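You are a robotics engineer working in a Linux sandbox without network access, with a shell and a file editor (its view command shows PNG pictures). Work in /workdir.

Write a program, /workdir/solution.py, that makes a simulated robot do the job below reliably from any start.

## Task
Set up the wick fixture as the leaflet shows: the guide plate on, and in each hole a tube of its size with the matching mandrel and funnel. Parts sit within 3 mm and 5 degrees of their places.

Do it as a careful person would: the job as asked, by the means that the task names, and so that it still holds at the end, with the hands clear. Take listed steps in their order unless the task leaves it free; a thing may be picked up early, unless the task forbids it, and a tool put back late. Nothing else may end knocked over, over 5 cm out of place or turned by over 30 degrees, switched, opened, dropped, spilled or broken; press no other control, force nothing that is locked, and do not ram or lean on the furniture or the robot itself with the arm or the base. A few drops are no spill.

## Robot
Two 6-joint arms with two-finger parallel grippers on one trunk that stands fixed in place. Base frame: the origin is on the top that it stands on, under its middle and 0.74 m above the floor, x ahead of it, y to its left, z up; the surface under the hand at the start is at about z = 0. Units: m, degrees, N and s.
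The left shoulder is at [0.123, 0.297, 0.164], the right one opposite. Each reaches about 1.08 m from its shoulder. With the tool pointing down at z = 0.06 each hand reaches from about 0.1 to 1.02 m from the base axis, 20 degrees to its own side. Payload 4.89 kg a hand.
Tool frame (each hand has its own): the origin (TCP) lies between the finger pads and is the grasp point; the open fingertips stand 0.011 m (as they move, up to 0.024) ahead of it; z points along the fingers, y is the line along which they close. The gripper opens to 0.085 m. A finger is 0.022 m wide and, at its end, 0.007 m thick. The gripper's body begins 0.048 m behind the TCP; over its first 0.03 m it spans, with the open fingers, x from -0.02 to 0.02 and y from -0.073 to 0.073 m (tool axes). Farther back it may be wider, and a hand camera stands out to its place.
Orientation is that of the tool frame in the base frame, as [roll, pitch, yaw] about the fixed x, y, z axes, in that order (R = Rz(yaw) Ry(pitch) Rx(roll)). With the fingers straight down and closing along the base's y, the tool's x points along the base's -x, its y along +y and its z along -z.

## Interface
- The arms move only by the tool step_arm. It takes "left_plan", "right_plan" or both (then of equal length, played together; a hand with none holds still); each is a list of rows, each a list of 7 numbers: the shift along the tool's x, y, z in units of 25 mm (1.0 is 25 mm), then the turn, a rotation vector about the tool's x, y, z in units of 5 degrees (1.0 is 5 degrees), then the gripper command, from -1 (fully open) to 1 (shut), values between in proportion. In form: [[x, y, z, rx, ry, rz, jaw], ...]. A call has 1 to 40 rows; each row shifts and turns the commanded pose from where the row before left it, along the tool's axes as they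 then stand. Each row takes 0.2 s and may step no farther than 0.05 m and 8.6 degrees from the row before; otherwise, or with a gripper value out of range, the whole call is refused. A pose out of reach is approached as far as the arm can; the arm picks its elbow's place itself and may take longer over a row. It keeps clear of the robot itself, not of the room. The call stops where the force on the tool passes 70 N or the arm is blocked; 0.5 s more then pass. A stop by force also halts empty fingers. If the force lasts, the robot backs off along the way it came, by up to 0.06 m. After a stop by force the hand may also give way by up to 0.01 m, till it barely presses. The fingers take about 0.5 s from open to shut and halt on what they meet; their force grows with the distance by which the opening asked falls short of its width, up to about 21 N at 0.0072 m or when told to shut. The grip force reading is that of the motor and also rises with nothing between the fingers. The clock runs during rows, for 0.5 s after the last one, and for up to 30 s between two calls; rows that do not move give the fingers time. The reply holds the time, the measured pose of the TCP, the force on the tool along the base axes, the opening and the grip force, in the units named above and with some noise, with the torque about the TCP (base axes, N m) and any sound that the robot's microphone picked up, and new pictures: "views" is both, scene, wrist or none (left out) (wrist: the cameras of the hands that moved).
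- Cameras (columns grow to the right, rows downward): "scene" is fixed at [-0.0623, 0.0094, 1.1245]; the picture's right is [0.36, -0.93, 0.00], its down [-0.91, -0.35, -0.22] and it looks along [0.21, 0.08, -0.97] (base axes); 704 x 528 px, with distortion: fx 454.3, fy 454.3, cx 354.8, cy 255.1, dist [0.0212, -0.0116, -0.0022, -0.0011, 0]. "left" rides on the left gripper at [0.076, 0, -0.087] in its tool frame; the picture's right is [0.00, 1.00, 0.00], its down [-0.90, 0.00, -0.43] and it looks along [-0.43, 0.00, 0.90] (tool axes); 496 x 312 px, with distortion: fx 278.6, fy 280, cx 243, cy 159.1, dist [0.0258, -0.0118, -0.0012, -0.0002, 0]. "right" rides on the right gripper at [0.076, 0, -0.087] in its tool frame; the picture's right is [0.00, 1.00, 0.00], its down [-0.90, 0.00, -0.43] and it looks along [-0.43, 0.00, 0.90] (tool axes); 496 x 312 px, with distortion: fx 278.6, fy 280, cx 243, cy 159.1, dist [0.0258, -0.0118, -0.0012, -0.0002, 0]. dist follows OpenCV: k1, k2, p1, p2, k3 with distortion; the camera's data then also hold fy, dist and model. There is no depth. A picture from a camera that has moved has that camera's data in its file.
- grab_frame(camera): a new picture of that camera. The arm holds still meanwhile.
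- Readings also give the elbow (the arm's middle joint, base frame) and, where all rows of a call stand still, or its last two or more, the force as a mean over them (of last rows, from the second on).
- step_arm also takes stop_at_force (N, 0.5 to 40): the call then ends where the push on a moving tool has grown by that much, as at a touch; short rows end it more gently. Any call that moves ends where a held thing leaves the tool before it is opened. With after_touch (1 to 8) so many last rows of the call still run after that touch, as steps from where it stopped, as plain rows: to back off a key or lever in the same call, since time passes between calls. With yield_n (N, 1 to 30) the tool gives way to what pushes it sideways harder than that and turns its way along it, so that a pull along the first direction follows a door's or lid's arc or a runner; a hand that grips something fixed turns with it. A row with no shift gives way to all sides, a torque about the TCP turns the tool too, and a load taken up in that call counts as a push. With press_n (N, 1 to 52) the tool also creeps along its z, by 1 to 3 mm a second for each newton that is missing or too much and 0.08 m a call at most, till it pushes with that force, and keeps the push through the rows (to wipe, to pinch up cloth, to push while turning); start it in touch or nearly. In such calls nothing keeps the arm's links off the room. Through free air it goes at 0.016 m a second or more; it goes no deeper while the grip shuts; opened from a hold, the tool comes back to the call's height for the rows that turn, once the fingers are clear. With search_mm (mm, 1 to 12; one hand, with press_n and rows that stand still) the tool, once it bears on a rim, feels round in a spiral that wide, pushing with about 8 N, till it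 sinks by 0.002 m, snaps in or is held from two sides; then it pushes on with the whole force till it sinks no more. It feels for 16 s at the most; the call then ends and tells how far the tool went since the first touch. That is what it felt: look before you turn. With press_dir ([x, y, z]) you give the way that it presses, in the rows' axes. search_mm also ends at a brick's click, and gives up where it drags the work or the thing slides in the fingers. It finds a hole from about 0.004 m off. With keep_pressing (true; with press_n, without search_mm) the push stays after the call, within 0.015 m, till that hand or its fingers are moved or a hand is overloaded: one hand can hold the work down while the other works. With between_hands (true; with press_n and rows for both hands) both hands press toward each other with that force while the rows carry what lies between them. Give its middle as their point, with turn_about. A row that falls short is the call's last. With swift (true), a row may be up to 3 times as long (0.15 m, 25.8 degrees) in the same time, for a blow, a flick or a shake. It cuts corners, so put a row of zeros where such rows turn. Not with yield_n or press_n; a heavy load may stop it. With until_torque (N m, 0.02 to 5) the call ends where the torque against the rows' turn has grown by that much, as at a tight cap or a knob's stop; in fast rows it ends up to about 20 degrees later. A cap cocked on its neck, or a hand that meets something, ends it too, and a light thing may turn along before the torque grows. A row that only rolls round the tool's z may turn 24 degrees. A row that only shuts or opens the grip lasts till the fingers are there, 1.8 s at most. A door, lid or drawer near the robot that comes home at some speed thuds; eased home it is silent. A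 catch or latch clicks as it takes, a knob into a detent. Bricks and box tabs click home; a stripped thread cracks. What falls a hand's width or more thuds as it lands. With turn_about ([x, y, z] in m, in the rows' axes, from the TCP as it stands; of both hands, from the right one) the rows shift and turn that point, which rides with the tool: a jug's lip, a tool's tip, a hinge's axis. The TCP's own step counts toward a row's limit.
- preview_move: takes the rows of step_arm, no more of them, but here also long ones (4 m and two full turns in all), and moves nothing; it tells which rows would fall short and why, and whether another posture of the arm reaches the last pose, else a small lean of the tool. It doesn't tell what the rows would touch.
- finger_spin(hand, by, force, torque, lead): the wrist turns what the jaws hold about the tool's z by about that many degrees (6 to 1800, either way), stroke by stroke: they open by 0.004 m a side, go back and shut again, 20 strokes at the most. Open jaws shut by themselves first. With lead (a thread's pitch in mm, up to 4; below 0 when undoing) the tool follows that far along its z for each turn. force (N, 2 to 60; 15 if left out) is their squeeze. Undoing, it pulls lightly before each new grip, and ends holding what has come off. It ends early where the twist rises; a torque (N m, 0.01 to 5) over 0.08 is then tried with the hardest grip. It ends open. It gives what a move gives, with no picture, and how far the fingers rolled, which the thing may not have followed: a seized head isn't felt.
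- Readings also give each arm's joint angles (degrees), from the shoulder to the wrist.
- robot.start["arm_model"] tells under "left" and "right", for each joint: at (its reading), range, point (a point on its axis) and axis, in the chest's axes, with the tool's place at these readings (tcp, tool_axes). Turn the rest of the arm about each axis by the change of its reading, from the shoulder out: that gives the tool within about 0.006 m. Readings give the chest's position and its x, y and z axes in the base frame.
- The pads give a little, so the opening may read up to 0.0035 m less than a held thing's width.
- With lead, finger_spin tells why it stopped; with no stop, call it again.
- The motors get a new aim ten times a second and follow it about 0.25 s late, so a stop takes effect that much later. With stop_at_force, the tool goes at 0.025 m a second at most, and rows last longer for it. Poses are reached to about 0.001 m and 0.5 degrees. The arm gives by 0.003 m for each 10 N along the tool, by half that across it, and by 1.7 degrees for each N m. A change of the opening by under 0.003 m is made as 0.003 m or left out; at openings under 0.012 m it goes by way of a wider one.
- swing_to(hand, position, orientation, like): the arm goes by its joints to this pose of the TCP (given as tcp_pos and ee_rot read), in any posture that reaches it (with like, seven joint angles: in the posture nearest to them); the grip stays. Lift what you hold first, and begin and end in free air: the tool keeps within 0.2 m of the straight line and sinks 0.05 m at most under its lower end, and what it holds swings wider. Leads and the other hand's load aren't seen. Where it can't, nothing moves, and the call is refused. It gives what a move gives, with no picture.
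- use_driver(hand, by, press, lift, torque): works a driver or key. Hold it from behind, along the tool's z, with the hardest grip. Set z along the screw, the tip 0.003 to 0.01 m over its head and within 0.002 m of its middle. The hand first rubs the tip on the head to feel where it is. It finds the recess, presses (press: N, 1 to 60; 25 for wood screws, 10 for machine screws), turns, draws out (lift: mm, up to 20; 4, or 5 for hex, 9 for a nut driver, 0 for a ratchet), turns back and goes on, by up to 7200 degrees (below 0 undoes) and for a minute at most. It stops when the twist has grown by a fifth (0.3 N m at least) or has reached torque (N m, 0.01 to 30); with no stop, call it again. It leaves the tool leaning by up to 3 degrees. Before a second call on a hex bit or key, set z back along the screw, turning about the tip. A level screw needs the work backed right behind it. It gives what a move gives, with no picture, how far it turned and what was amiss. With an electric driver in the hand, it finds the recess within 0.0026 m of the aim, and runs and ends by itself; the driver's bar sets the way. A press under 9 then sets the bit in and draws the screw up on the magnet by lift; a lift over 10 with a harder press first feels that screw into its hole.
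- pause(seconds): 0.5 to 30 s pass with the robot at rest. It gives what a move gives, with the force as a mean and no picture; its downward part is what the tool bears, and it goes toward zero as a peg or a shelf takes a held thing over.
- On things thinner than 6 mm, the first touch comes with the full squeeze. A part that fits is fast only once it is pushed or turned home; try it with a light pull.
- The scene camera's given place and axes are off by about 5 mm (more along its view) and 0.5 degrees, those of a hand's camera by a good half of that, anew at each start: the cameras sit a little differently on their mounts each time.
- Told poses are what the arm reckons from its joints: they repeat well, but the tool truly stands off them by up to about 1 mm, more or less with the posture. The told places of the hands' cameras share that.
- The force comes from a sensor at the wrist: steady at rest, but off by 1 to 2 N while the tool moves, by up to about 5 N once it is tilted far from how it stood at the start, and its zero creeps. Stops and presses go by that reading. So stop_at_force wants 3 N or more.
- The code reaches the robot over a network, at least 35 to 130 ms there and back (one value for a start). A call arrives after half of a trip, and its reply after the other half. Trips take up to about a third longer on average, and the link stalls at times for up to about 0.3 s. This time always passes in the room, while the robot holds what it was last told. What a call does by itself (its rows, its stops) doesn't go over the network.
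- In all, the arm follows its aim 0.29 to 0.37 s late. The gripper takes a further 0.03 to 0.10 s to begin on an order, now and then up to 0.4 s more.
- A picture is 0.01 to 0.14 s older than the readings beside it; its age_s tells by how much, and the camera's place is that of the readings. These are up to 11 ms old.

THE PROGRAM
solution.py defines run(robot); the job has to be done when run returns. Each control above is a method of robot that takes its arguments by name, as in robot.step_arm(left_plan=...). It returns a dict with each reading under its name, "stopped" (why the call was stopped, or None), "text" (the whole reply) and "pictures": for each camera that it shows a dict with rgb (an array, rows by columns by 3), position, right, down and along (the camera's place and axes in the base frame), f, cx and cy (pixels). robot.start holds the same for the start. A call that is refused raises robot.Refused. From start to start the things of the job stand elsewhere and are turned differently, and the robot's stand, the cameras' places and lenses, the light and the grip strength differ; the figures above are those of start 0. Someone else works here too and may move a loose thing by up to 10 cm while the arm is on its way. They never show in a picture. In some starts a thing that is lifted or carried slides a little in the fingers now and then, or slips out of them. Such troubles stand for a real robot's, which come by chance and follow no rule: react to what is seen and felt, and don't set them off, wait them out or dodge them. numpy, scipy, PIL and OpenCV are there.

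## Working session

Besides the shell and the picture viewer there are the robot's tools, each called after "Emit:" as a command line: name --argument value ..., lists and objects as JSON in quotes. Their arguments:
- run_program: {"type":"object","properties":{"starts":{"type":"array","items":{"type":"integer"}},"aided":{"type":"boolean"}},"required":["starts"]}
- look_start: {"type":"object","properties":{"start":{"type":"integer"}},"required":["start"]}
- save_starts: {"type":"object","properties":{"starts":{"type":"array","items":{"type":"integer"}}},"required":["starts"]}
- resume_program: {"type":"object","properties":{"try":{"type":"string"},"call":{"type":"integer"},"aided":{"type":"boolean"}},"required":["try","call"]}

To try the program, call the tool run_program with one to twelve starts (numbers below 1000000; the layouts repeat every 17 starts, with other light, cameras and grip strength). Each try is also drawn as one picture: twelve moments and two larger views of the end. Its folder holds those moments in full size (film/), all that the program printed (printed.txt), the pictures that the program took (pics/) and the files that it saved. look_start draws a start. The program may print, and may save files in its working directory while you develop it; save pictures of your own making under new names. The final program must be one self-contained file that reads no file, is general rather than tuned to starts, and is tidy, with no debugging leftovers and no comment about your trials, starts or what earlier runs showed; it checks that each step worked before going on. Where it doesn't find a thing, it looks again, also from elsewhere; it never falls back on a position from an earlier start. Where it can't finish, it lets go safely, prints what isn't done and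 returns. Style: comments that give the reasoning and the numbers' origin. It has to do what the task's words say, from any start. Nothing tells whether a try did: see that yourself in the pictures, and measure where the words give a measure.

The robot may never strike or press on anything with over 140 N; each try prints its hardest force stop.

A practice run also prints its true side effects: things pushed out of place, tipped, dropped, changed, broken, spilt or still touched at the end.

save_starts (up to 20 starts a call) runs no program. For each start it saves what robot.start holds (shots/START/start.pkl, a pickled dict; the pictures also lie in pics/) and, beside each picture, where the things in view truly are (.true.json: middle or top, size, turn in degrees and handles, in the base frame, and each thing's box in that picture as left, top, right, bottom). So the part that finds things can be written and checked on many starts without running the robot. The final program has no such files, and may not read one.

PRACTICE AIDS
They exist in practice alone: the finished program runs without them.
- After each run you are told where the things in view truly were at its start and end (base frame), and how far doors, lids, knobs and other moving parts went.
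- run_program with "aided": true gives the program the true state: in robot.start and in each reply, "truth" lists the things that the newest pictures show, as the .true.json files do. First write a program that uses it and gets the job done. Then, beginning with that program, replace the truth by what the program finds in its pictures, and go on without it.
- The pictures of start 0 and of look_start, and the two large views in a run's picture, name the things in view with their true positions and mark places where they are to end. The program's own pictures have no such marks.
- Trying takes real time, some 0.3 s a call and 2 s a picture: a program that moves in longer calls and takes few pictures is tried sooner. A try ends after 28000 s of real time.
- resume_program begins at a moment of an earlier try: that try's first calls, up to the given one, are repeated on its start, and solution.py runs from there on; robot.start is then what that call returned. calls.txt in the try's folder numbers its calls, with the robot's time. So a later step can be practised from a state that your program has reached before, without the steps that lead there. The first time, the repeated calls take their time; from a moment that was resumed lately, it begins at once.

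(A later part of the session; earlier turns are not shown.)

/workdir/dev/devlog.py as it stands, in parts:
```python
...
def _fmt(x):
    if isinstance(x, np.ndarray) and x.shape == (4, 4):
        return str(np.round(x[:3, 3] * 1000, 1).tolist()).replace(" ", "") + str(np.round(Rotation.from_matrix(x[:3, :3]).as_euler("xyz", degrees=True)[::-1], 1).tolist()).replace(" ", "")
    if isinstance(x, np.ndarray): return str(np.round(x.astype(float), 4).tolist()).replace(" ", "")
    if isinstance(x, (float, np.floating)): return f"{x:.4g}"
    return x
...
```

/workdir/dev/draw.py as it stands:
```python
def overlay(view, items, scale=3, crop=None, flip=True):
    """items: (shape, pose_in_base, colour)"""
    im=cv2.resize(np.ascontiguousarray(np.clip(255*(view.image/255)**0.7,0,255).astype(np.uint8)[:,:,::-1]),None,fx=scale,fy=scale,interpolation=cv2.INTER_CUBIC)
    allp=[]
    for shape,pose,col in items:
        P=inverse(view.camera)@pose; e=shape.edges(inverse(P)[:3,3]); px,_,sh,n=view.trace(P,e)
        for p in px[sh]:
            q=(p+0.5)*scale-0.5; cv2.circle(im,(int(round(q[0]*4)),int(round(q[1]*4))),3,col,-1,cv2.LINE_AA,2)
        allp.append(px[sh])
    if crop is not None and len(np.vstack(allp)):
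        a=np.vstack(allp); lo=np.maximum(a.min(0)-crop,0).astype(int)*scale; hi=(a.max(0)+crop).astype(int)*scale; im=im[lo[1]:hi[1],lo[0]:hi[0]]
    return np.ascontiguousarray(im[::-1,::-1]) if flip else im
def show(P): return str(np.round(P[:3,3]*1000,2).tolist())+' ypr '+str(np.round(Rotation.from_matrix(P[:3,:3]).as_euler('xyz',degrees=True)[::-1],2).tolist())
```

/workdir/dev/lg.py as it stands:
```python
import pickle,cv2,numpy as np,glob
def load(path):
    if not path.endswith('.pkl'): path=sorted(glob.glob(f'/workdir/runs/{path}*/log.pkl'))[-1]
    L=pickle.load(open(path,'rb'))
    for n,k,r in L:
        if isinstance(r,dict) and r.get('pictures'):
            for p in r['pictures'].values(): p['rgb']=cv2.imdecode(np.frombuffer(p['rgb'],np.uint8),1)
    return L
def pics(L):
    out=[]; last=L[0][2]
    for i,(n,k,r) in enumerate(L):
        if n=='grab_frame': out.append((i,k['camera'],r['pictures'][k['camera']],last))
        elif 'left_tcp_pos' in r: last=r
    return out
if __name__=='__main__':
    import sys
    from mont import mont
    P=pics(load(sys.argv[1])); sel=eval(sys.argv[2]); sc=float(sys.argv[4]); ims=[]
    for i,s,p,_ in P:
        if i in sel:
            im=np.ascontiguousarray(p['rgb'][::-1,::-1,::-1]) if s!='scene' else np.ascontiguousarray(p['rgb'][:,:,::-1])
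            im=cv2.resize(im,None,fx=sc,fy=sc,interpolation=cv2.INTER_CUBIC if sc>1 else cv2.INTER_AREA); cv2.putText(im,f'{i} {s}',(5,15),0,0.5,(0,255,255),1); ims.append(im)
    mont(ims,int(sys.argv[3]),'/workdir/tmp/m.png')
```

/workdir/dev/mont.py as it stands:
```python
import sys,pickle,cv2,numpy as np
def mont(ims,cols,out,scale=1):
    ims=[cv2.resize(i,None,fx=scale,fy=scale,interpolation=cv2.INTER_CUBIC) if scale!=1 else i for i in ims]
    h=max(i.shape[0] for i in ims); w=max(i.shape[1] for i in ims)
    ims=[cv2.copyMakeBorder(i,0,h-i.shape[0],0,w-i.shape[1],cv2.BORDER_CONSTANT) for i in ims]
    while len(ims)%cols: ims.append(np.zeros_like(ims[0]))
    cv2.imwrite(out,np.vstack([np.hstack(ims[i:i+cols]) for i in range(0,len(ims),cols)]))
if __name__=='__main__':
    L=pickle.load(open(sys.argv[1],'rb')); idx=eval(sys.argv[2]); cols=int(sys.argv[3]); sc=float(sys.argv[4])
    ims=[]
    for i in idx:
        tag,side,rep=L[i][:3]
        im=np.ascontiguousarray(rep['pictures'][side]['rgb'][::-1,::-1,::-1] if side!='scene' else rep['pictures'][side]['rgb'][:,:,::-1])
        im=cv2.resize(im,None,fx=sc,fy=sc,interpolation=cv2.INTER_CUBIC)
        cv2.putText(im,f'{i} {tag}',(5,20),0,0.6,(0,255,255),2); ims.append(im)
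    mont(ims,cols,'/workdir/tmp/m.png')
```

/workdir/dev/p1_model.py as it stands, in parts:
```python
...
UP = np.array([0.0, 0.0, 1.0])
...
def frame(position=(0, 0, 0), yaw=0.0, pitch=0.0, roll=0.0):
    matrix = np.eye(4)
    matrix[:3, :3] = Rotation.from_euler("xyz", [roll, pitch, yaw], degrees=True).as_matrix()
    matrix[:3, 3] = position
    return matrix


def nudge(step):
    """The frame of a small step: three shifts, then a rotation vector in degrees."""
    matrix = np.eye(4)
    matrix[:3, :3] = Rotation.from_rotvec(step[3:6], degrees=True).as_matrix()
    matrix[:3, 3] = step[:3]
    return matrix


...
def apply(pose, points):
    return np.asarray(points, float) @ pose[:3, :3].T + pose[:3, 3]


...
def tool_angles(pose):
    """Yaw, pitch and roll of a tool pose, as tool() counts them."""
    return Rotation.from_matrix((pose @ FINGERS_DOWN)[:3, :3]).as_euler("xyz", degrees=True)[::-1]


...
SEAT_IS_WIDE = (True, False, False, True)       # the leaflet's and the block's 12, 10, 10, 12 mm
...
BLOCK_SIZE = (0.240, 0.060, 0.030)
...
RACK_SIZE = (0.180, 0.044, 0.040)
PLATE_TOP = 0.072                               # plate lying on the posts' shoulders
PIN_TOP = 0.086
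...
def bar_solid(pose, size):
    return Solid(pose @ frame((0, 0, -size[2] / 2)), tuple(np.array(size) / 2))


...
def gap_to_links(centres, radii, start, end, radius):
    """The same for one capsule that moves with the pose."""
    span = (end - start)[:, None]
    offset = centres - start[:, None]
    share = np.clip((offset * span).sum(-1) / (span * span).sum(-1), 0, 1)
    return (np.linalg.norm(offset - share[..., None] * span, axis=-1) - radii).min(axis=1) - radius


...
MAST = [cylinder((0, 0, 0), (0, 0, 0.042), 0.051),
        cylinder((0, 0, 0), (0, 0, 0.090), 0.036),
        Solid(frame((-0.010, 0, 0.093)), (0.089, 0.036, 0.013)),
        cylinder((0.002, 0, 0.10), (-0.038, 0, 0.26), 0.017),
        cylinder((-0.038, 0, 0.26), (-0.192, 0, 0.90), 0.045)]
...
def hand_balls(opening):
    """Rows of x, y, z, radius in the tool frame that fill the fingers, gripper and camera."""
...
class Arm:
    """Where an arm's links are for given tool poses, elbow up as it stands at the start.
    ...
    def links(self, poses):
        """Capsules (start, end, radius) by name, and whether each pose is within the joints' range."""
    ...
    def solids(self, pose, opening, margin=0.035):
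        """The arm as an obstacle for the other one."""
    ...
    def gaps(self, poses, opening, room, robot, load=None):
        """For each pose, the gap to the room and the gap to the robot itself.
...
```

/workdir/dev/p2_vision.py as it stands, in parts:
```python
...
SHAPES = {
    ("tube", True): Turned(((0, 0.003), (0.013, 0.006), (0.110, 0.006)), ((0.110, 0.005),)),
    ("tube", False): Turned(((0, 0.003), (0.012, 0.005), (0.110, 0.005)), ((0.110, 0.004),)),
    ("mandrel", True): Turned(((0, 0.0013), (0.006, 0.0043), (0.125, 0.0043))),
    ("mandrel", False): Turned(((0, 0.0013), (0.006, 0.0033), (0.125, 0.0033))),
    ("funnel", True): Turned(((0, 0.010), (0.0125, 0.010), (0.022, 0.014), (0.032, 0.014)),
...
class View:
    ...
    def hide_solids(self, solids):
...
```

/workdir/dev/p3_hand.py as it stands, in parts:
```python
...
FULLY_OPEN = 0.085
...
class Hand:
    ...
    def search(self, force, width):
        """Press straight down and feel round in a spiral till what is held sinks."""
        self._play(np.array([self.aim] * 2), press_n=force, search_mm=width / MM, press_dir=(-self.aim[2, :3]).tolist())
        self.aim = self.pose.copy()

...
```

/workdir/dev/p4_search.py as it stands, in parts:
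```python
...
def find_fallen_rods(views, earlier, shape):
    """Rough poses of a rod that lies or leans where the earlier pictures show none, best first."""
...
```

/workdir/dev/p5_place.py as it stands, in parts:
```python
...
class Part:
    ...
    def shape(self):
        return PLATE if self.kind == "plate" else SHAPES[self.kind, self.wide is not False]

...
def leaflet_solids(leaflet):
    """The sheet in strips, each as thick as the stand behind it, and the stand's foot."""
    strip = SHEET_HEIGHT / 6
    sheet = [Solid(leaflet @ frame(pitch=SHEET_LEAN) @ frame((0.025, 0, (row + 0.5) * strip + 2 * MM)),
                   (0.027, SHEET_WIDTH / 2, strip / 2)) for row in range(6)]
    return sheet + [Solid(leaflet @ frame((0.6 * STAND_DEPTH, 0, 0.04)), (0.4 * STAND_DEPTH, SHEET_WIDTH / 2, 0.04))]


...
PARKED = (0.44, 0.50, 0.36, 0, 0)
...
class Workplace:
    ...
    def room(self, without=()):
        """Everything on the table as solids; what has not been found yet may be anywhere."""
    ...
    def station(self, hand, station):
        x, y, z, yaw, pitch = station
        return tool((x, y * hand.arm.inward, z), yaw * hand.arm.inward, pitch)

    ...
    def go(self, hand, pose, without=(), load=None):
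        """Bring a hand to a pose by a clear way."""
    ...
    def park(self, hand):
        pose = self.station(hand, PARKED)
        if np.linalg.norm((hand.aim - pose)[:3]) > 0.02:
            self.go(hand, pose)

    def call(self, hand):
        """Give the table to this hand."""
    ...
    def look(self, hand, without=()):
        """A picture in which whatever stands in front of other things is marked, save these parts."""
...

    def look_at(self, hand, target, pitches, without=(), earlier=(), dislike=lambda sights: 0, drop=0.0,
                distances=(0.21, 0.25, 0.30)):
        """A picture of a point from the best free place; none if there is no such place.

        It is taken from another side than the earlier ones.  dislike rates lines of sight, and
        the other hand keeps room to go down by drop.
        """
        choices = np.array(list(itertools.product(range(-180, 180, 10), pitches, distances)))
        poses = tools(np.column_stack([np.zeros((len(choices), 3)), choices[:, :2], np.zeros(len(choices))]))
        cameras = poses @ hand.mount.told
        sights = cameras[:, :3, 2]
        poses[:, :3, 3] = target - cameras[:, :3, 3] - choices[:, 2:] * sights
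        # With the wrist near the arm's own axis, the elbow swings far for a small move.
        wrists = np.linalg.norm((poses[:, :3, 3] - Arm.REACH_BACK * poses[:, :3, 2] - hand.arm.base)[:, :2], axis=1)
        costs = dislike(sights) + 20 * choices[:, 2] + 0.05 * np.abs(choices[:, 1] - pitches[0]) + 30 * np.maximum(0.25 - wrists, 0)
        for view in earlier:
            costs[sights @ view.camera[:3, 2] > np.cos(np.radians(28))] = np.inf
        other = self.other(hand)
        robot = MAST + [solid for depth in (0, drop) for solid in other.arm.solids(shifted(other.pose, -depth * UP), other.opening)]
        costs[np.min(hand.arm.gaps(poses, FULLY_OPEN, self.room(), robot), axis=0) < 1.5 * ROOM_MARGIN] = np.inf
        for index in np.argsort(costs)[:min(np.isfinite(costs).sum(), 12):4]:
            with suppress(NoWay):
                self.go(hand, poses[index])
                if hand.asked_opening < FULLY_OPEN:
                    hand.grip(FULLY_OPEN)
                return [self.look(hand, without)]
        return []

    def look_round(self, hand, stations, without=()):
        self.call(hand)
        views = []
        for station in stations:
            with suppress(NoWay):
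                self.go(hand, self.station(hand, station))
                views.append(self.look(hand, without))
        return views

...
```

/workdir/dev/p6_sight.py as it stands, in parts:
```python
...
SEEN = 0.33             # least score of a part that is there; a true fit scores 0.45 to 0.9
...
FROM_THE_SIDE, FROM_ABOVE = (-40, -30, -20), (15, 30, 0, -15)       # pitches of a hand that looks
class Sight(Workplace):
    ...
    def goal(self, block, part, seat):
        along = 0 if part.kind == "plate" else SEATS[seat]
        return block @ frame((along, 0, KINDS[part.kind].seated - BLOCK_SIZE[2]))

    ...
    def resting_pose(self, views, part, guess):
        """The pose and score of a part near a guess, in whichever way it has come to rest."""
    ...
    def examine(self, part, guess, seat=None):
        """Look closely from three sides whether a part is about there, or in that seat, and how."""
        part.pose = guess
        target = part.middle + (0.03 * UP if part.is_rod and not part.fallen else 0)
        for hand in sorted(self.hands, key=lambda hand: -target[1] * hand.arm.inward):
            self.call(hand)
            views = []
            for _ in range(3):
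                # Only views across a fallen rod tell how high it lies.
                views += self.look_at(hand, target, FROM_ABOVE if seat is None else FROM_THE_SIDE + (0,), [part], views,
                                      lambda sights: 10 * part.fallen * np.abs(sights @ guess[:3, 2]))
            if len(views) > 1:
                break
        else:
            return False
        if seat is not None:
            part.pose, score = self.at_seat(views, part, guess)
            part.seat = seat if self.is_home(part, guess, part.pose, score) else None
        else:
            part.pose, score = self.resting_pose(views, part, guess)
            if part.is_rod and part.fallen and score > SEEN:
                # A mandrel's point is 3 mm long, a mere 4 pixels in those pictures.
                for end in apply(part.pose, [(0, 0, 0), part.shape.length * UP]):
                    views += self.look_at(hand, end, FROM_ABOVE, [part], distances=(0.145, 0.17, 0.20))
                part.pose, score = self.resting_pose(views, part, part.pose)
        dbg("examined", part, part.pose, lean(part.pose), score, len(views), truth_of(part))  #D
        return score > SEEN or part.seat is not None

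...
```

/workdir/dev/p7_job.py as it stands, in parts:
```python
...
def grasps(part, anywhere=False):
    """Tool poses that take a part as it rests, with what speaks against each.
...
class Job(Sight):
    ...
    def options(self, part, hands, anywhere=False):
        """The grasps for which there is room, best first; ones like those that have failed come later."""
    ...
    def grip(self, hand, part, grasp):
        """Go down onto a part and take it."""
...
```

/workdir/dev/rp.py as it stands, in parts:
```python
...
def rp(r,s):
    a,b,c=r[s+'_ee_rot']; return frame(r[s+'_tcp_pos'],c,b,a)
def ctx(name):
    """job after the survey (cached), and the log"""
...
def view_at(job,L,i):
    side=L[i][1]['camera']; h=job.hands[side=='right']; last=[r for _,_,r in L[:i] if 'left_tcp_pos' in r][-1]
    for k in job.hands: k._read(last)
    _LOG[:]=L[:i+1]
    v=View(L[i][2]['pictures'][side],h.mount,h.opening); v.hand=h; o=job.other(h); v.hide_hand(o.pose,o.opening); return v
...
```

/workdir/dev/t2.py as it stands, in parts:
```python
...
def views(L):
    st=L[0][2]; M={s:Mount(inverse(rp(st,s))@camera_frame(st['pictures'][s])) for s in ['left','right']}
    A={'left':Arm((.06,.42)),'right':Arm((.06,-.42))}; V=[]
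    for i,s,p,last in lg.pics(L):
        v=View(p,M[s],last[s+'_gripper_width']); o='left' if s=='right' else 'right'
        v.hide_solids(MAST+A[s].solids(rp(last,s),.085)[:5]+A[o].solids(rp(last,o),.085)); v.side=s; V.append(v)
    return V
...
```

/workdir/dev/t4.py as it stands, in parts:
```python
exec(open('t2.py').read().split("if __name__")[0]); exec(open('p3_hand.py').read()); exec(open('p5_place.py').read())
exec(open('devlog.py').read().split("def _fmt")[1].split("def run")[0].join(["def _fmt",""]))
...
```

```bash
cd /workdir/dev; cat > t17.py <<'E'
import lg,sys,numpy as np
L=lg.load(sys.argv[1])
for i in eval(sys.argv[2]):
    n,k,r=L[i]
    if n=='preview_move': print(i,n,len(list(k.values())[0]),r['text'][:700])
    elif 'right_tcp_pos' in r: print(i,n,{a:b for a,b in k.items() if 'plan' not in a},r['right_tcp_pos'],r['right_ee_rot'],r['right_joint angles'],r['right_gripper_width'],r['stopped'])
    else: print(i,n)
E
python t17.py 024_start33 "[1006,1008,1009,1044]"; python t17.py 024_start35 "list(range(795,807))"; sed -n 278,286p ../runs/024_start35/debug.txt | cut -c1-250; grep "roll out" ../runs/024_start33/debug.txt; python - <<'E'
import lg
L=lg.load('024_start33'); print(L[0][2]['arm_model']['right'])
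E
```

```text
1006 step_arm {} [0.2847, -0.3625, 0.1077] [-179.8, 14.8, 70.1] [-4.4, -29.3, 0.0, 147.5, 114.0, 104.2, 106.0] 0.0851 None
1008 preview_move 30 right hand would fall short: row 28, 29 (row 28: the arm would meet the robot's body; short by 0.031 m and 4.0 degrees; no clear posture reaches the last pose from here; it does with the tool turned by [0.0, 11.0, 11.0] degrees about the base axes)
1009 preview_move 30 right hand would fall short: row 28, 29 (row 28: the arm would meet the robot's body; short by 0.031 m and 4.0 degrees; no clear posture reaches the last pose from here; it does with the tool turned by [0.0, 11.0, 11.0] degrees about the base axes)
1044 preview_move 16 right hand would fall short: row 8, 9, 10, 11, 12, 14, 15 (row 8: the arm would meet the robot's body; short by 0.008 m and 7.0 degrees; no clear posture reaches the last pose from here; it does with the tool turned by [0.0, 17.0, 25.0] degrees about the base axes)
795 step_arm {'stop_at_force': 4.0} [0.2244, -0.3052, 0.0228] [-179.9, -55.2, 179.8] [-3.1, 13.0, 0.0, 135.7, 93.6, 92.5, -1.6] 0.038 None
796 step_arm {} [0.2243, -0.3052, 0.0228] [179.6, -55.0, -179.8] [-3.2, 12.8, 0.0, 135.9, 93.7, 92.4, -2.0] 0.0264 None
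797 grab_frame
798 step_arm {'stop_at_force': 8.0} [0.2243, -0.3053, 0.0481] [179.6, -55.0, -179.8] [-3.2, 8.8, 0.0, 134.7, 88.6, 92.4, -2.0] 0.0264 None
799 preview_move 26 every row is in reach
800 step_arm {} [0.2146, -0.2748, 0.0505] [-179.7, 45.1, -44.5] [-23.9, -13.0, 0.0, 150.4, 94.2, 75.3, -165.1] 0.0264 None
801 step_arm {'stop_at_force': 4.0} [0.2154, -0.275, 0.0246] [-179.7, 45.2, -44.6] [-23.9, -7.2, 0.0, 152.4, 102.0, 75.3, -165.1] 0.0264 stopped in row 9 (right hand): the force on the tool changed by as much as was asked; the commanded pose now lies on the row's line, as far along as the tool got
802 step_arm {} [0.2154, -0.275, 0.0246] [-179.7, 45.1, -44.6] [-23.9, -7.2, 0.0, 152.4, 102.0, 75.3, -165.1] 0.038 None
803 step_arm {} [0.215, -0.2754, 0.08] [-179.7, 45.1, -44.6] [-24.0, -18.3, 0.0, 147.6, 86.2, 75.3, -165.2] 0.038 None
804 step_arm {'stop_at_force': 10.0} [0.2149, -0.2752, 0.0851] [-179.7, 45.1, -44.6] [-24.0, -19.1, 0.0, 147.1, 84.8, 75.3, -165.2] 0.038 None
805 preview_move 11 right hand would fall short: row 3, 4, 5, 6, 7, 8, 9, 10 (row 3: the arm would meet the robot's body; short by 0.004 m and 4.0 degrees; another posture of the arm reaches the last pose)
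806 preview_move 11 right hand would fall short: row 3, 4, 5, 6, 7, 8, 9, 10 (row 3: the arm would meet the robot's body; short by 0.004 m and 4.0 degrees; another posture of the arm reaches the last pose)
[786 t1248] examined narrow funnel [214.7,-305.0,32.0][179.8,-0.0,-180.0] 180 0.8448 3 T[narrow [-0.3,1.0,0.0] tilt 180 yaw 144.0]
[786 t1248] plan narrow funnel right 14.04 [0.2249,-0.305,0.0235] [0.0,55.0,0.0] [221.1,-280.4,10.0][135.0,80.0,-0.0]
[790 t1257]   located narrow funnel [214.6,-305.0,32.0][179.8,-0.0,-180.0] 0.8404 T[narrow [-0.4,1.0,0.0] tilt 180 yaw 144.0]
[790 t1257] plan narrow funnel right 14.04 [0.2248,-0.305,0.0235] [0.0,55.0,0.0] [221.1,-280.4,10.0][135.0,80.0,-0.0]
[793 t1262]   located narrow funnel [214.9,-305.1,32.0][179.8,-0.0,-180.0] 0.7895 T[narrow [-0.1,0.9,0.0] tilt 180 yaw 144.0]
[793 t1262]   located narrow funnel [214.8,-305.1,32.1][179.8,-0.0,-180.0] 0.8148 T[narrow [-0.2,0.9,0.1] tilt 180 yaw 144.0]
[796 t1268] gripped 0.0264 [1.3,-4.7,-0.2] [-0.7024,-0.1003,-0.6966]
[797 t1268]   closed T[narrow [-0.2,-0.2,0.1] tilt 180 yaw 144.0]
[805 t1283]    no way right 0 False
[710 t1006] roll out left 0.008716 [363.6,-147.4,50.4][-163.9,0.0,-180.0] [0.0346,0.01,-0.0]
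[730 t1044] roll out left 0.003665 [380.8,-143.8,50.3][-165.6,0.0,-180.0] [0.0349,0.0089,-0.0]
[752 t1086] roll out left 0.008012 [411.8,-137.9,50.4][-169.3,0.0,180.0] [-0.0354,-0.0067,0.0]
[773 t1126] roll out left 0.007095 [381.8,-143.4,50.4][-174.0,0.0,-180.0] [0.0358,0.0038,-0.0]
[792 t1165] roll out left 0.00906 [412.0,-139.2,50.3][-169.0,0.0,-180.0] [-0.0353,-0.0068,0.0]
[812 t1204] roll out left 0.00768 [381.5,-145.6,50.4][-169.8,0.0,-180.0] [0.0354,0.0064,-0.0]
[834 t1246] roll out left 0.007325 [411.1,-139.7,50.4][-163.9,0.0,-180.0] [-0.0346,-0.01,0.0]
[855 t1286] roll out left 0.008632 [381.6,-148.4,50.4][-166.8,0.0,180.0] [0.0351,0.0082,-0.0]
[875 t1326] roll out left 0.007194 [412.2,-142.5,50.4][-167.9,0.0,-180.0] [-0.0352,-0.0075,0.0]
{'at': [1.51, 12.77, 0.0, 79.59, 92.4, 90.02, 1.5], 'range': [[-170.0, 170.0], [-95.0, 112.0], [0.0, 0.0], [2.0, 164.0], [-66.0, 273.0], [-170.0, 170.0], [-175.0, 175.0]], 'point': [[0.06, -0.42, 0.0], [0.0564, -0.282, 0.0], [0.0564, -0.282, 0.0], [0.1537, -0.4105, 0.4145], [0.5452, -0.4002, 0.3984], [0.5419, -0.2733, 0.3984], [0.6419, -0.2707, 0.2985]], 'axis': [[0.0, 0.0, 1.0], [-0.0263, 0.9997, 0.0], [0.0, 0.0, 0.0], [-0.0263, 0.9997, 0.0], [0.0263, -0.9997, 0.0], [-0.9997, -0.0263, -0.0007], [0.0007, -0.0003, -1.0]], 'slides': [False, False, False, False, False, False, False], 'tcp': [0.642, -0.2707, 0.1564], 'tool_axes': [[-1.0, -0.0001, -0.0007], [-0.0001, 1.0, -0.0003], [0.0007, -0.0003, -1.0]]}
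```

```bash
cd /workdir/dev; cat t13.py | head -40; cat t12.py; python - <<'E'
exec(open('rp.py').read())
job,L=ctx('024_start33'); print(_fmt(job.block),_fmt(job.leaflet),[_fmt(r) for r in job.racks])
print([i for i,_,_,_ in lg.pics(L) if 695<i<712])
E
grep examined ../runs/024_start33/debug.txt | sed -n '12,14p' | cut -c1-200
```

```text
# can the planner take the rods where they fell?
exec(open('/workdir/dev/drops.py').read().split("\nif __na"+"me__")[0])
import pickle,os,copy
c='/workdir/tmp/dropcases.pkl'
if not os.path.exists(c):
    pickle.dump([(d['name'],d['call'],d['kind'],d['wide'],d['t']) for d in dataset(NAMES)],open(c,'wb'))
cases=pickle.load(open(c,'rb'))+[('022_start30',0,'tube',False,dict(centre=[.322,.33,.005],tilt=90,yaw=-151)),('022_start31',0,'tube',True,dict(centre=[.425,.079,.006],tilt=90,yaw=13)),('022_start32',0,'tube',False,dict(centre=[.305,.003,.077],tilt=90,yaw=178))]
J={}
def scene(name,kind,wide,t,flip):
    if name not in J: J[name]=ctx(name)[0]; J[name].base=[(p.kind,p.wide,p.pose) for p in J[name].parts]
    job=J[name]; job.parts=[Part(*p) for p in job.base]
    for p in job.parts:
        if p.kind=='plate': p.pose=job.goal(job.block,p,0); p.seat=0
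    tubes=[p for p in job.parts if p.kind=='tube']
    for s,p in enumerate(tubes if kind=='mandrel' else tubes[:2]):
        p.wide=SEAT_IS_WIDE[s]; p.seat=s; p.pose=job.goal(job.block,p,s)
    part=[p for p in job.parts if p.kind==kind and p.seat is None][0]; part.wide=wide
    sh=part.shape; cen=np.array(t['centre'])
    part.pose=frame(cen,t['yaw']+90+180*flip,90)@frame((0,0,-sh.length/2))
    return job,part
if __name__=='__main__':
  for name,call,kind,wide,t in cases:
    if t['tilt']!=90: continue
    res=[]
    for flip in (0,1):
        job,part=scene(name,kind,wide,t,flip); QUIET[0]=True; t0=time.time()
        try: r=job.plan(part,job.hands); h,g=r.hand,r.grasp; res.append(f'{h.side[0]} {np.round(tool_angles(g)[:2])} '+(str(np.round(level_at(part.shape,r.stopover)[:2,3],2))+str(round(heading(r.stopover[:2,2]))) if r.stopover is not None else ''))
        except Setback: res.append('--')
        res.append(round(time.time()-t0))
    print(name[-2:],call,kind,t['centre'],t['yaw'],res)
exec(open('/workdir/dev/drops.py').read().split("\nif __na"+"me__")[0])
for d in dataset(NAMES):
    QUIET[0]=True
    job=d['job']; t=d['t']; c=np.array(t['centre']); shape=SHAPES[d['kind'],d['wide']]
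    for v in d['views']+d['earlier']: v.hide_solids([bar_solid(job.block, BLOCK_SIZE)] + [bar_solid(rack, RACK_SIZE) for rack in job.racks])
    out=[]; _d=dbg
    def dbg(*a): out.append(a[2])
    t0=time.time(); found=find_fallen_rods(d['views'],d['earlier'],shape); dt=time.time()-t0; dbg=_d
    print(d['name'][-2:],d['call'],d['kind'][:3],t['tilt'],[(round(s,2),np.round(1000*(inverse(frame(c,t['yaw']+90))@level_at(shape,p))[:2,3]).astype(int).tolist(),round((heading(p[:2,2])-t['yaw'])%180-90)) for s,p in zip(out,found)],round(dt))
[289.7,19.7,30.1][90.0,-0.0,-0.0] [424.0,89.0,0.0][-4.0,0.0,0.0] ['[349.0,299.0,40.0][90.0,-0.0,0.0]', '[349.0,-260.0,40.0][90.0,-0.0,0.0]']
[698, 701, 704, 707, 710]
[730 t1044] examined wide funnel [384.1,-128.8,9.9][-75.6,80.0,-0.0] 80 0.7157 3 T[wide [0.0,-0.0,0.7] tilt 80 yaw 15.0]
[752 t1086] examined wide funnel [402.3,-125.7,9.9][-79.3,80.0,-0.0] 80 0.7155 3 T[wide [0.3,-0.2,0.7] tilt 80 yaw -17.0]
[773 t1126] examined wide funnel [387.3,-129.0,9.9][-84.0,80.0,-0.0] 80 0.6559 3 T[wide [-0.0,-0.6,0.7] tilt 80 yaw 6.0]
```

```bash
cd /workdir/dev; python lg.py 024_start33 "[704,707,710]" 3 0.9
```

```text
(no output)
```

View /workdir/tmp/m.png

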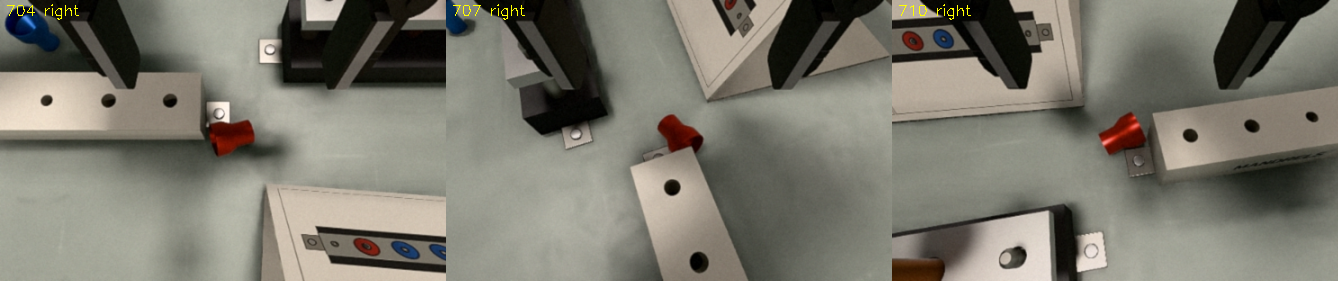

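```bash
cd /workdir/dev; cat > t18.py <<'E'
exec(open('rp.py').read())
job,L=ctx('024_start33')
for p in job.parts:
    if p.kind=='plate': p.pose=job.goal(job.block,p,0); p.seat=0
for kind in ('tube','mandrel'):
    for s,p in enumerate([p for p in job.parts if p.kind==kind]): p.wide=SEAT_IS_WIDE[s]; p.seat=s; p.pose=job.goal(job.block,p,s)
F=[p for p in job.parts if p.kind=='funnel']
print([(p.wide,_fmt(p.pose)) for p in F])
part=F[1] if F[1].wide else F[0]
for pose in (frame((.3841,-.1288,.0099),-75.6,80),frame((.4023,-.1257,.0099),-79.3,80)):
    part.pose=pose
    poses,costs=grasps(part,True)
    for h in job.hands:
        other=job.other(h); robot=MAST+other.arm.solids(job.station(other,PARKED),FULLY_OPEN)
        g=h.arm.gaps(poses,part.opening,job.room([part]),robot)
        print(h.side,np.round(g[0]*1000),np.round(g[1]*1000))
    o=job.options(part,job.hands,True); print(len(o))
    print([np.round(tool_angles(p)[:2]).tolist() for p in poses])
E
python t18.py
```

```text
[(True, '[109.0,8.0,0.0][0.0,0.0,0.0]'), (True, '[364.0,-55.0,0.0][0.0,0.0,0.0]'), (False, '[187.0,65.0,0.0][0.0,0.0,0.0]'), (False, '[277.0,-316.0,0.0][0.0,0.0,0.0]')]
left [ -3. -10.  -3. -13.  -1. -13. -15.  -3.  -3. -10.  -1. -12. -41. -46.] [128. 115. 141. 108. 149.  94.  86. 128. 141. 115. 153. 110. 161. 164.]
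right [ -3. -10.  -3. -13.  -1. -13. -15.  -3.  -3. -10.  -1. -12.  -2.  -3.] [143. 124. 165. 112. 180. 109. 114. 143. 165. 124. 184. 115. 168. 157.]
0
[[-76.0, -0.0], [-76.0, 15.0], [-76.0, -15.0], [-76.0, 30.0], [-76.0, -25.0], [-76.0, 45.0], [-76.0, 55.0], [104.0, -0.0], [104.0, 15.0], [104.0, -15.0], [104.0, 30.0], [104.0, -25.0], [104.0, 45.0], [104.0, 55.0]]
left [ -5.  -2. -18.  -4. -19.  -5.  -7.  -5. -18.  -2. -18.  -4. -33. -32.] [143. 130. 157. 114. 164.  95.  87. 143. 156. 130. 166. 120. 169. 170.]
right [ -5.  -2. -18.  -4. -19.  -5.  -7.  -5. -18.  -2. -18.  -4. -18. -21.] [154. 133. 177. 118. 186. 111. 114. 154. 177. 133. 183. 122. 170. 160.]
0
[[-79.0, -0.0], [-79.0, 15.0], [-79.0, -15.0], [-79.0, 30.0], [-79.0, -25.0], [-79.0, 45.0], [-79.0, 55.0], [101.0, -0.0], [101.0, 15.0], [101.0, -15.0], [101.0, 30.0], [101.0, -25.0], [101.0, 45.0], [101.0, 55.0]]
```

```bash
cd /workdir/dev; cat > t19.py <<'E'
# all previews that fell short: model gaps between link pairs at the first short row
exec(open('rp.py').read())
import re,os
seen=set()
for f in sorted(glob.glob('/workdir/runs/0[12]*/log.pkl')):
    if 'no way' not in open(f.replace('log.pkl','debug.txt')).read() if os.path.exists(f.replace('log.pkl','debug.txt')) else True: continue
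    L=lg.pickle.load(open(f,'rb')); last=L[0][2]
    for i,(n,k,r) in enumerate(L):
        if n=='preview_move' and 'fall short' in r['text']:
            side=list(k)[0][:-5]; m=re.search(r'\(row (\d+): ([^;]*); short by ([\d.]+) m and ([\d.]+)',r['text'])
            if not m: print(r['text'][:200]); continue
            P=[rp(last,side)]
            for row in k[side+'_plan']: P.append(P[-1]@nudge(np.r_[np.array(row[:3])*.025,np.array(row[3:6])*5]))
            row=int(m[1]); key=(f,tuple(np.round(P[row][:3,3],2)))
            if key in seen: continue
            seen.add(key)
            arm=Arm(L[0][2]['arm_model'][side]['point'][0]); poses=np.array(P[row:row+2]); links,within=arm.links(poses)
            hb=hand_balls(last[side+'_gripper_width']); C=hb[:,:3]@poses[:,:3,:3].transpose(0,2,1)+poses[:,None,:3,3]
            B={'hand':(C,hb[:,3])}
            for nm in ('fore','wrist 1','wrist 2','wrist 3'): B[nm]=(np.linspace(links[nm][0],links[nm][1],12,axis=1),np.full(12,links[nm][2]))
            out={}
            for a,bs in (('hand',('base','shoulder','upper','elbow','fore','wrist 1')),('wrist 3',('base','shoulder','upper','fore')),('wrist 2',('base','shoulder','upper')),('wrist 1',('base','shoulder','upper')),('fore',('base','shoulder'))):
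                for b in bs: out[a+'/'+b]=gap_to_links(*B[a],*links[b])
            best=sorted(out.items(),key=lambda x:x[1].min())[:3]
            print(f.split('/')[-2],i,side,m[2][-20:],m[3],m[4],np.round(P[row][:3,3],2),np.round(tool_angles(P[row])),within,[(a,np.round(v*1000).astype(int).tolist()) for a,v in best])
        elif 'left_tcp_pos' in r: last=r
E
python t19.py | cut -c1-260 | tail -40
```

```text
018_start48 74 left eet the robot's body 0.003 0.0 [0.2  0.43 0.04] [58. 55.  0.] [ True  True] [('hand/base', [29, 29]), ('hand/shoulder', [33, 33]), ('hand/upper', [41, 41])]
018_start48 145 left eet the robot's body 0.003 5.0 [0.27 0.52 0.14] [146.   8.   0.] [ True  True] [('hand/shoulder', [29, 30]), ('hand/upper', [36, 38]), ('wrist 3/fore', [73, 73])]
018_start48 536 right eet the robot's body 0.0 6.0 [ 0.13 -0.25  0.18] [-34.  -2.  -0.] [ True  True] [('hand/shoulder', [26, 25]), ('hand/upper', [37, 37]), ('hand/base', [47, 46])]
021_start48 73 left eet the robot's body 0.003 0.0 [0.2  0.43 0.04] [57. 55. -0.] [ True  True] [('hand/base', [29, 29]), ('hand/shoulder', [34, 34]), ('hand/upper', [41, 41])]
024_start33 1008 right eet the robot's body 0.031 4.0 [ 0.3  -0.4   0.13] [ 85. -43.   0.] [ True  True] [('hand/shoulder', [5, -1]), ('hand/upper', [17, 7]), ('wrist 3/shoulder', [61, 48])]
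024_start33 1020 right eet the robot's body 0.005 0.0 [ 0.3  -0.4   0.14] [ 89. -35.  -0.] [ True  True] [('hand/shoulder', [22, 4]), ('hand/upper', [33, 11]), ('wrist 3/shoulder', [76, 47])]
024_start33 1044 right eet the robot's body 0.008 7.0 [ 0.32 -0.42  0.12] [-115.   29.   -0.] [ True  True] [('hand/shoulder', [10, 4]), ('hand/upper', [23, 16]), ('wrist 3/shoulder', [60, 57])]
024_start35 805 right eet the robot's body 0.004 4.0 [ 0.23 -0.28  0.11] [131. -35.  -0.] [ True  True] [('hand/shoulder', [26, 18]), ('hand/upper', [33, 25]), ('wrist 3/shoulder', [56, 46])]
024_start35 808 right eet the robot's body 0.002 5.0 [ 0.21 -0.27  0.08] [135. -38.  -0.] [ True  True] [('hand/shoulder', [23, 21]), ('hand/upper', [30, 28]), ('wrist 3/shoulder', [45, 41])]
024_start35 811 right eet the robot's body 0.026 7.0 [ 0.23 -0.27  0.11] [128. -44.  -0.] [ True  True] [('hand/shoulder', [22, 23]), ('hand/upper', [30, 33]), ('wrist 3/shoulder', [56, 64])]
024_start35 839 right eet the robot's body 0.005 4.0 [ 0.21 -0.26  0.05] [132.  -8.  -0.] [ True False] [('wrist 1/base', [7, -5]), ('fore/base', [10, -2]), ('wrist 2/upper', [30, 17])]
024_start35 842 right eet the robot's body 0.03 0.0 [ 0.21 -0.28  0.11] [135. -45.  -0.] [ True  True] [('hand/shoulder', [15, 15]), ('hand/upper', [25, 25]), ('wrist 3/shoulder', [55, 55])]
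024_start35 863 right eet the robot's body 0.019 7.0 [ 0.23 -0.29  0.09] [128. -43.  -0.] [ True  True] [('hand/shoulder', [18, 12]), ('hand/upper', [25, 19]), ('wrist 3/shoulder', [46, 43])]
024_start35 895 right eet the robot's body 0.044 0.0 [ 0.21 -0.28  0.13] [135. -45.  -0.] [ True  True] [('hand/shoulder', [9, -5]), ('hand/upper', [21, 12]), ('wrist 3/shoulder', [58, 74])]
024_start35 901 right eet the robot's body 0.004 1.0 [ 0.21 -0.27  0.02] [133. -23.  -0.] [ True False] [('wrist 1/base', [11, -17]), ('fore/base', [14, -14]), ('wrist 2/upper', [32, 4])]
024_start35 927 right eet the robot's body 0.035 0.0 [ 0.21 -0.28  0.12] [135. -45.  -0.] [ True  True] [('hand/shoulder', [13, -2]), ('hand/upper', [24, 14]), ('wrist 3/shoulder', [56, 67])]
024_start35 929 right eet the robot's body 0.014 4.0 [ 0.21 -0.27  0.01] [127. -25.  -0.] [False False] [('wrist 1/base', [-1, -31]), ('fore/base', [2, -28]), ('wrist 2/upper', [20, -10])]
024_start35 935 right eet the robot's body 0.01 4.0 [ 0.21 -0.27  0.07] [130. -40.  -0.] [ True  True] [('hand/shoulder', [21, 18]), ('hand/upper', [28, 25]), ('wrist 3/shoulder', [37, 25])]
024_start35 960 right eet the robot's body 0.023 6.0 [ 0.21 -0.27 -0.  ] [127. -25.  -0.] [False False] [('wrist 1/base', [-13, -44]), ('fore/base', [-9, -41]), ('wrist 2/upper', [8, -27])]
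024_start35 963 right eet the robot's body 0.027 6.0 [ 0.21 -0.27 -0.01] [133. -23.  -0.] [False False] [('wrist 1/base', [-14, -45]), ('fore/base', [-11, -41]), ('wrist 2/upper', [4, -31])]
024_start35 966 right eet the robot's body 0.022 7.0 [ 0.21 -0.27  0.04] [124. -35.  -0.] [ True False] [('wrist 1/base', [30, -3]), ('fore/base', [33, 0]), ('wrist 2/upper', [51, 20])]
024_start35 987 right eet the robot's body 0.015 7.0 [ 0.23 -0.29  0.08] [128. -43.  -0.] [ True  True] [('hand/shoulder', [22, 17]), ('hand/upper', [29, 24]), ('wrist 3/shoulder', [45, 40])]
```

```bash
cd /workdir/dev; python - <<'E'
import lg
L=lg.load('024_start34')
T={}
for n,k,r in L[:640]:
    for t in r.get('truth') or []: T[t['name']]=t
for t in T.values(): print({k:v for k,v in t.items() if k in('name','centre','tilt','yaw')})
E
head -3 ../runs/024_start34/calls.txt; sed -n '576,580p' ../runs/024_start34/calls.txt | cut -c1-150; cat drops.py
```

```text
{'name': 'guide plate', 'centre': [0.34, 0.17, 0.067], 'yaw': -90.0, 'tilt': 0}
{'name': 'wide copper tube', 'centre': [0.34, 0.103, 0.063], 'yaw': 0.0, 'tilt': 0}
{'name': 'thick mandrel', 'centre': [0.4, -0.087, 0.068], 'yaw': -90.0, 'tilt': 0}
{'name': 'wide funnel', 'centre': [0.326, -0.076, 0.016], 'yaw': 112.0, 'tilt': 0}
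{'name': 'narrow copper tube', 'centre': [0.34, 0.148, 0.063], 'yaw': -135.0, 'tilt': 0}
{'name': 'thin mandrel', 'centre': [0.39, -0.093, 0.044], 'yaw': -175.0, 'tilt': 90}
{'name': 'narrow funnel', 'centre': [0.091, -0.213, 0.016], 'yaw': 26.0, 'tilt': 0}
{'name': 'wick leaflet', 'centre': [0.568, 0.169, 0.133], 'yaw': -83.0, 'tilt': 0}
1 1.1 s step_arm
2 2.4 s step_arm
3 2.5 s preview_move
576 894.5 s step_arm
577 894.5 s grab_frame
578 895.8 s step_arm
579 898.1 s step_arm
580 899.4 s step_arm
# dataset from the drop tests: (job, views, earlier views, kind, wide, true middle, axis heading, tilt, where it was let go)
exec(open('/workdir/dev/rp.py').read())
import re
def dataset(names):
    for name in names:
        job,L=ctx(name); lines=open(f'/workdir/runs/{name}/debug.txt').read().split('\n')
        grabs=[i for i,l in enumerate(L) if l[0]=='grab_frame']
        def views_of(idx):
            vs=[]
            for i in idx:
                v=view_at(job,L,i); h=v.hand; o=job.other(h)
                v.hide_solids(MAST[:4]+h.arm.solids(h.pose,h.opening,0.01)[:5]+o.arm.solids(o.pose,o.opening,0.01)[:-1]+leaflet_solids(job.leaflet))
                vs.append(v)
            return vs
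        def truth(idx):
            T=[]
            for i in idx:
                for t in L[i][2]['truth']:
                    if not any(np.linalg.norm(np.subtract(t['centre'],u['centre']))<0.002 for u in T): T.append(t)
            return T
        prev=grabs[:8]; 
        for l in lines:
            m=re.match(r'\[(\d+) t\d+\] DROP (\w+) (\w+) (\d)',l)
            if m: drop=m
            m=re.match(r'\[(\d+) t\d+\] LOOKED',l)
            if not m: continue
            idx=[i for i in grabs if int(drop[1])<i<=int(m[1])]
            T,T0=truth(idx),truth(prev)
            new=[t for t in T if drop[2] in t['name'] and t['tilt']>10 and not any(np.linalg.norm(np.subtract(t['centre'],u['centre']))<0.004 for u in T0)]
            if new:
                r=L[int(drop[1])][2]; side='left' if 'left_plan' in L[int(drop[1])][1] else 'right'
                yield dict(name=name,call=idx[-1],idx=idx,job=job,L=L,views=views_of(idx),earlier=views_of(prev),kind=drop[2],wide=drop[3]=='True',t=new[0],T=T,at=np.array(r[side+'_tcp_pos']))
            prev=idx
NAMES=[f'023_start{s}' for s in range(33,38)]
if __name__=='__main__':
    for d in dataset(NAMES):
        t=d['t']; print(d['name'],d['call'],d['kind'],d['wide'],t['centre'],t['tilt'],t['yaw'],'from drop',round(np.linalg.norm(t['centre'][:2]-d['at'][:2]),2))
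    print(t)
```

```bash
cd /workdir/dev; cp p7_job.py old_p7_v3.txt; python - <<'E'
import re
def sub(f,a,b,n=1):
    s=open(f).read(); assert s.count(a)>=1,(f,a); open(f,'w').write(s.replace(a,b) if n==0 else s.replace(a,b,n))
# A
sub('p6_sight.py','''            if part.is_rod and part.fallen and score > SEEN:
                # A mandrel's point is 3 mm long, a mere 4 pixels in those pictures.
                for end in apply(part.pose, [(0, 0, 0), part.shape.length * UP]):
                    views += self.look_at(hand, end, FROM_ABOVE, [part], distances=(0.145, 0.17, 0.20))
                part.pose, score = self.resting_pose(views, part, part.pose)
''','')
sub('p5_place.py','''dislike=lambda sights: 0, drop=0.0,
                distances=(0.21, 0.25, 0.30)):''','''dislike=lambda sights: 0, drop=0.0):''')
sub('p5_place.py','pitches, distances)))','pitches, (0.21, 0.25, 0.30))))')
# C
sub('p5_place.py','''                self.go(hand, poses[index])
                if hand.asked_opening < FULLY_OPEN:
                    hand.grip(FULLY_OPEN)
                return [self.look(hand, without)]
''','''                return [self.look_from(hand, poses[index], without)]
''')
sub('p5_place.py','''                self.go(hand, self.station(hand, station))
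                views.append(self.look(hand, without))
''','''                views.append(self.look_from(hand, self.station(hand, station), without))
''')
sub('p5_place.py','''                self.go(hand, pose)
                views.append(self.look(hand))
''','''                views.append(self.look_from(hand, pose))
''')
sub('p5_place.py','''    def look_at(self''','''    def look_from(self, hand, pose, without=()):
        """A picture from an empty hand, its fingers out of the way."""
        self.go(hand, pose)
        if hand.asked_opening < FULLY_OPEN:
            hand.grip(FULLY_OPEN)
        return self.look(hand, without)

    def look_at(self''')
E
cat > t20.py <<'E'
exec(open('rp.py').read())
import re
for name,a,b,kind,wide,done in (('024_start34',578,622,'mandrel',False,None),('024_start36',507,547,'tube',False,None)):
    job,L=ctx(name); grabs=[i for i,l in enumerate(L) if l[0]=='grab_frame']
    def views_of(idx):
        vs=[]
        for i in idx:
            v=view_at(job,L,i); h=v.hand; o=job.other(h)
            v.hide_solids(MAST[:4]+h.arm.solids(h.pose,h.opening,0.01)[:5]+o.arm.solids(o.pose,o.opening,0.01)[:-1]+leaflet_solids(job.leaflet))
            vs.append(v)
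        return vs
    idx=[i for i in grabs if a<i<=b]; print(idx,[round(L[i][2]['pictures'][L[i][1]['camera']]['position'][2],2) for i in idx])
    idx=[i for i in idx if L[i][2]['pictures'][L[i][1]['camera']]['position'][2]>0.38]
    print([ (t['centre'],t['yaw']) for i in idx for t in L[i][2]['truth'] if kind in t['name'] and t['tilt']>10][:1])
    for hide in (0,1):
        V,E0=views_of(idx),views_of(grabs[:8])
        if hide:
            for v in V+E0: v.hide_solids([bar_solid(job.block, BLOCK_SIZE)] + [bar_solid(rack, RACK_SIZE) for rack in job.racks])
        print('hide',hide); find_fallen_rods(V,E0,SHAPES[kind,wide])
E
python t20.py
```

```text
[583, 586, 589, 594, 597, 600, 603, 608, 611, 614, 617] [np.float64(0.3), np.float64(0.29), np.float64(0.29), np.float64(0.48), np.float64(0.47), np.float64(0.46), np.float64(0.48), np.float64(0.48), np.float64(0.47), np.float64(0.46), np.float64(0.47)]
[([0.39, -0.093, 0.044], -175.0)]
hide 0
[30]    fallen [361.0,125.0,38.3][90.0,0.0,0.0] 0.5066
[30]    fallen [359.0,206.0,21.3][90.0,0.0,0.0] 0.4175
[30]    fallen [670.0,383.0,21.3][168.5,0.0,0.0] 0.231
hide 1
[30]    fallen [361.0,106.8,75.3][89.0,0.0,0.0] 0.3908
[30]    fallen [357.0,212.0,38.3][90.0,0.0,0.0] 0.3895
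[30]    fallen [362.0,149.0,38.3][88.5,0.0,0.0] 0.3746
[30]    fallen [670.0,383.0,21.3][168.5,0.0,0.0] 0.231
[512, 515, 518, 521, 524, 527, 530, 535, 538, 541, 544, 547] [np.float64(0.3), np.float64(0.28), np.float64(0.28), np.float64(0.48), np.float64(0.47), np.float64(0.46), np.float64(0.48), np.float64(0.48), np.float64(0.47), np.float64(0.46), np.float64(0.48), np.float64(0.19)]
[([0.29, 0.271, 0.045], -1.0)]
hide 0
[29]    fallen [265.0,2.0,5.0][90.0,0.0,0.0] 0.3705
[29]    fallen [262.0,80.0,40.0][88.5,0.0,0.0] 0.3366
hide 1
[29]    fallen [262.0,80.0,40.0][88.5,0.0,0.0] 0.3366
[29]    fallen [262.9,26.8,77.0][103.5,0.0,0.0] 0.3038
```

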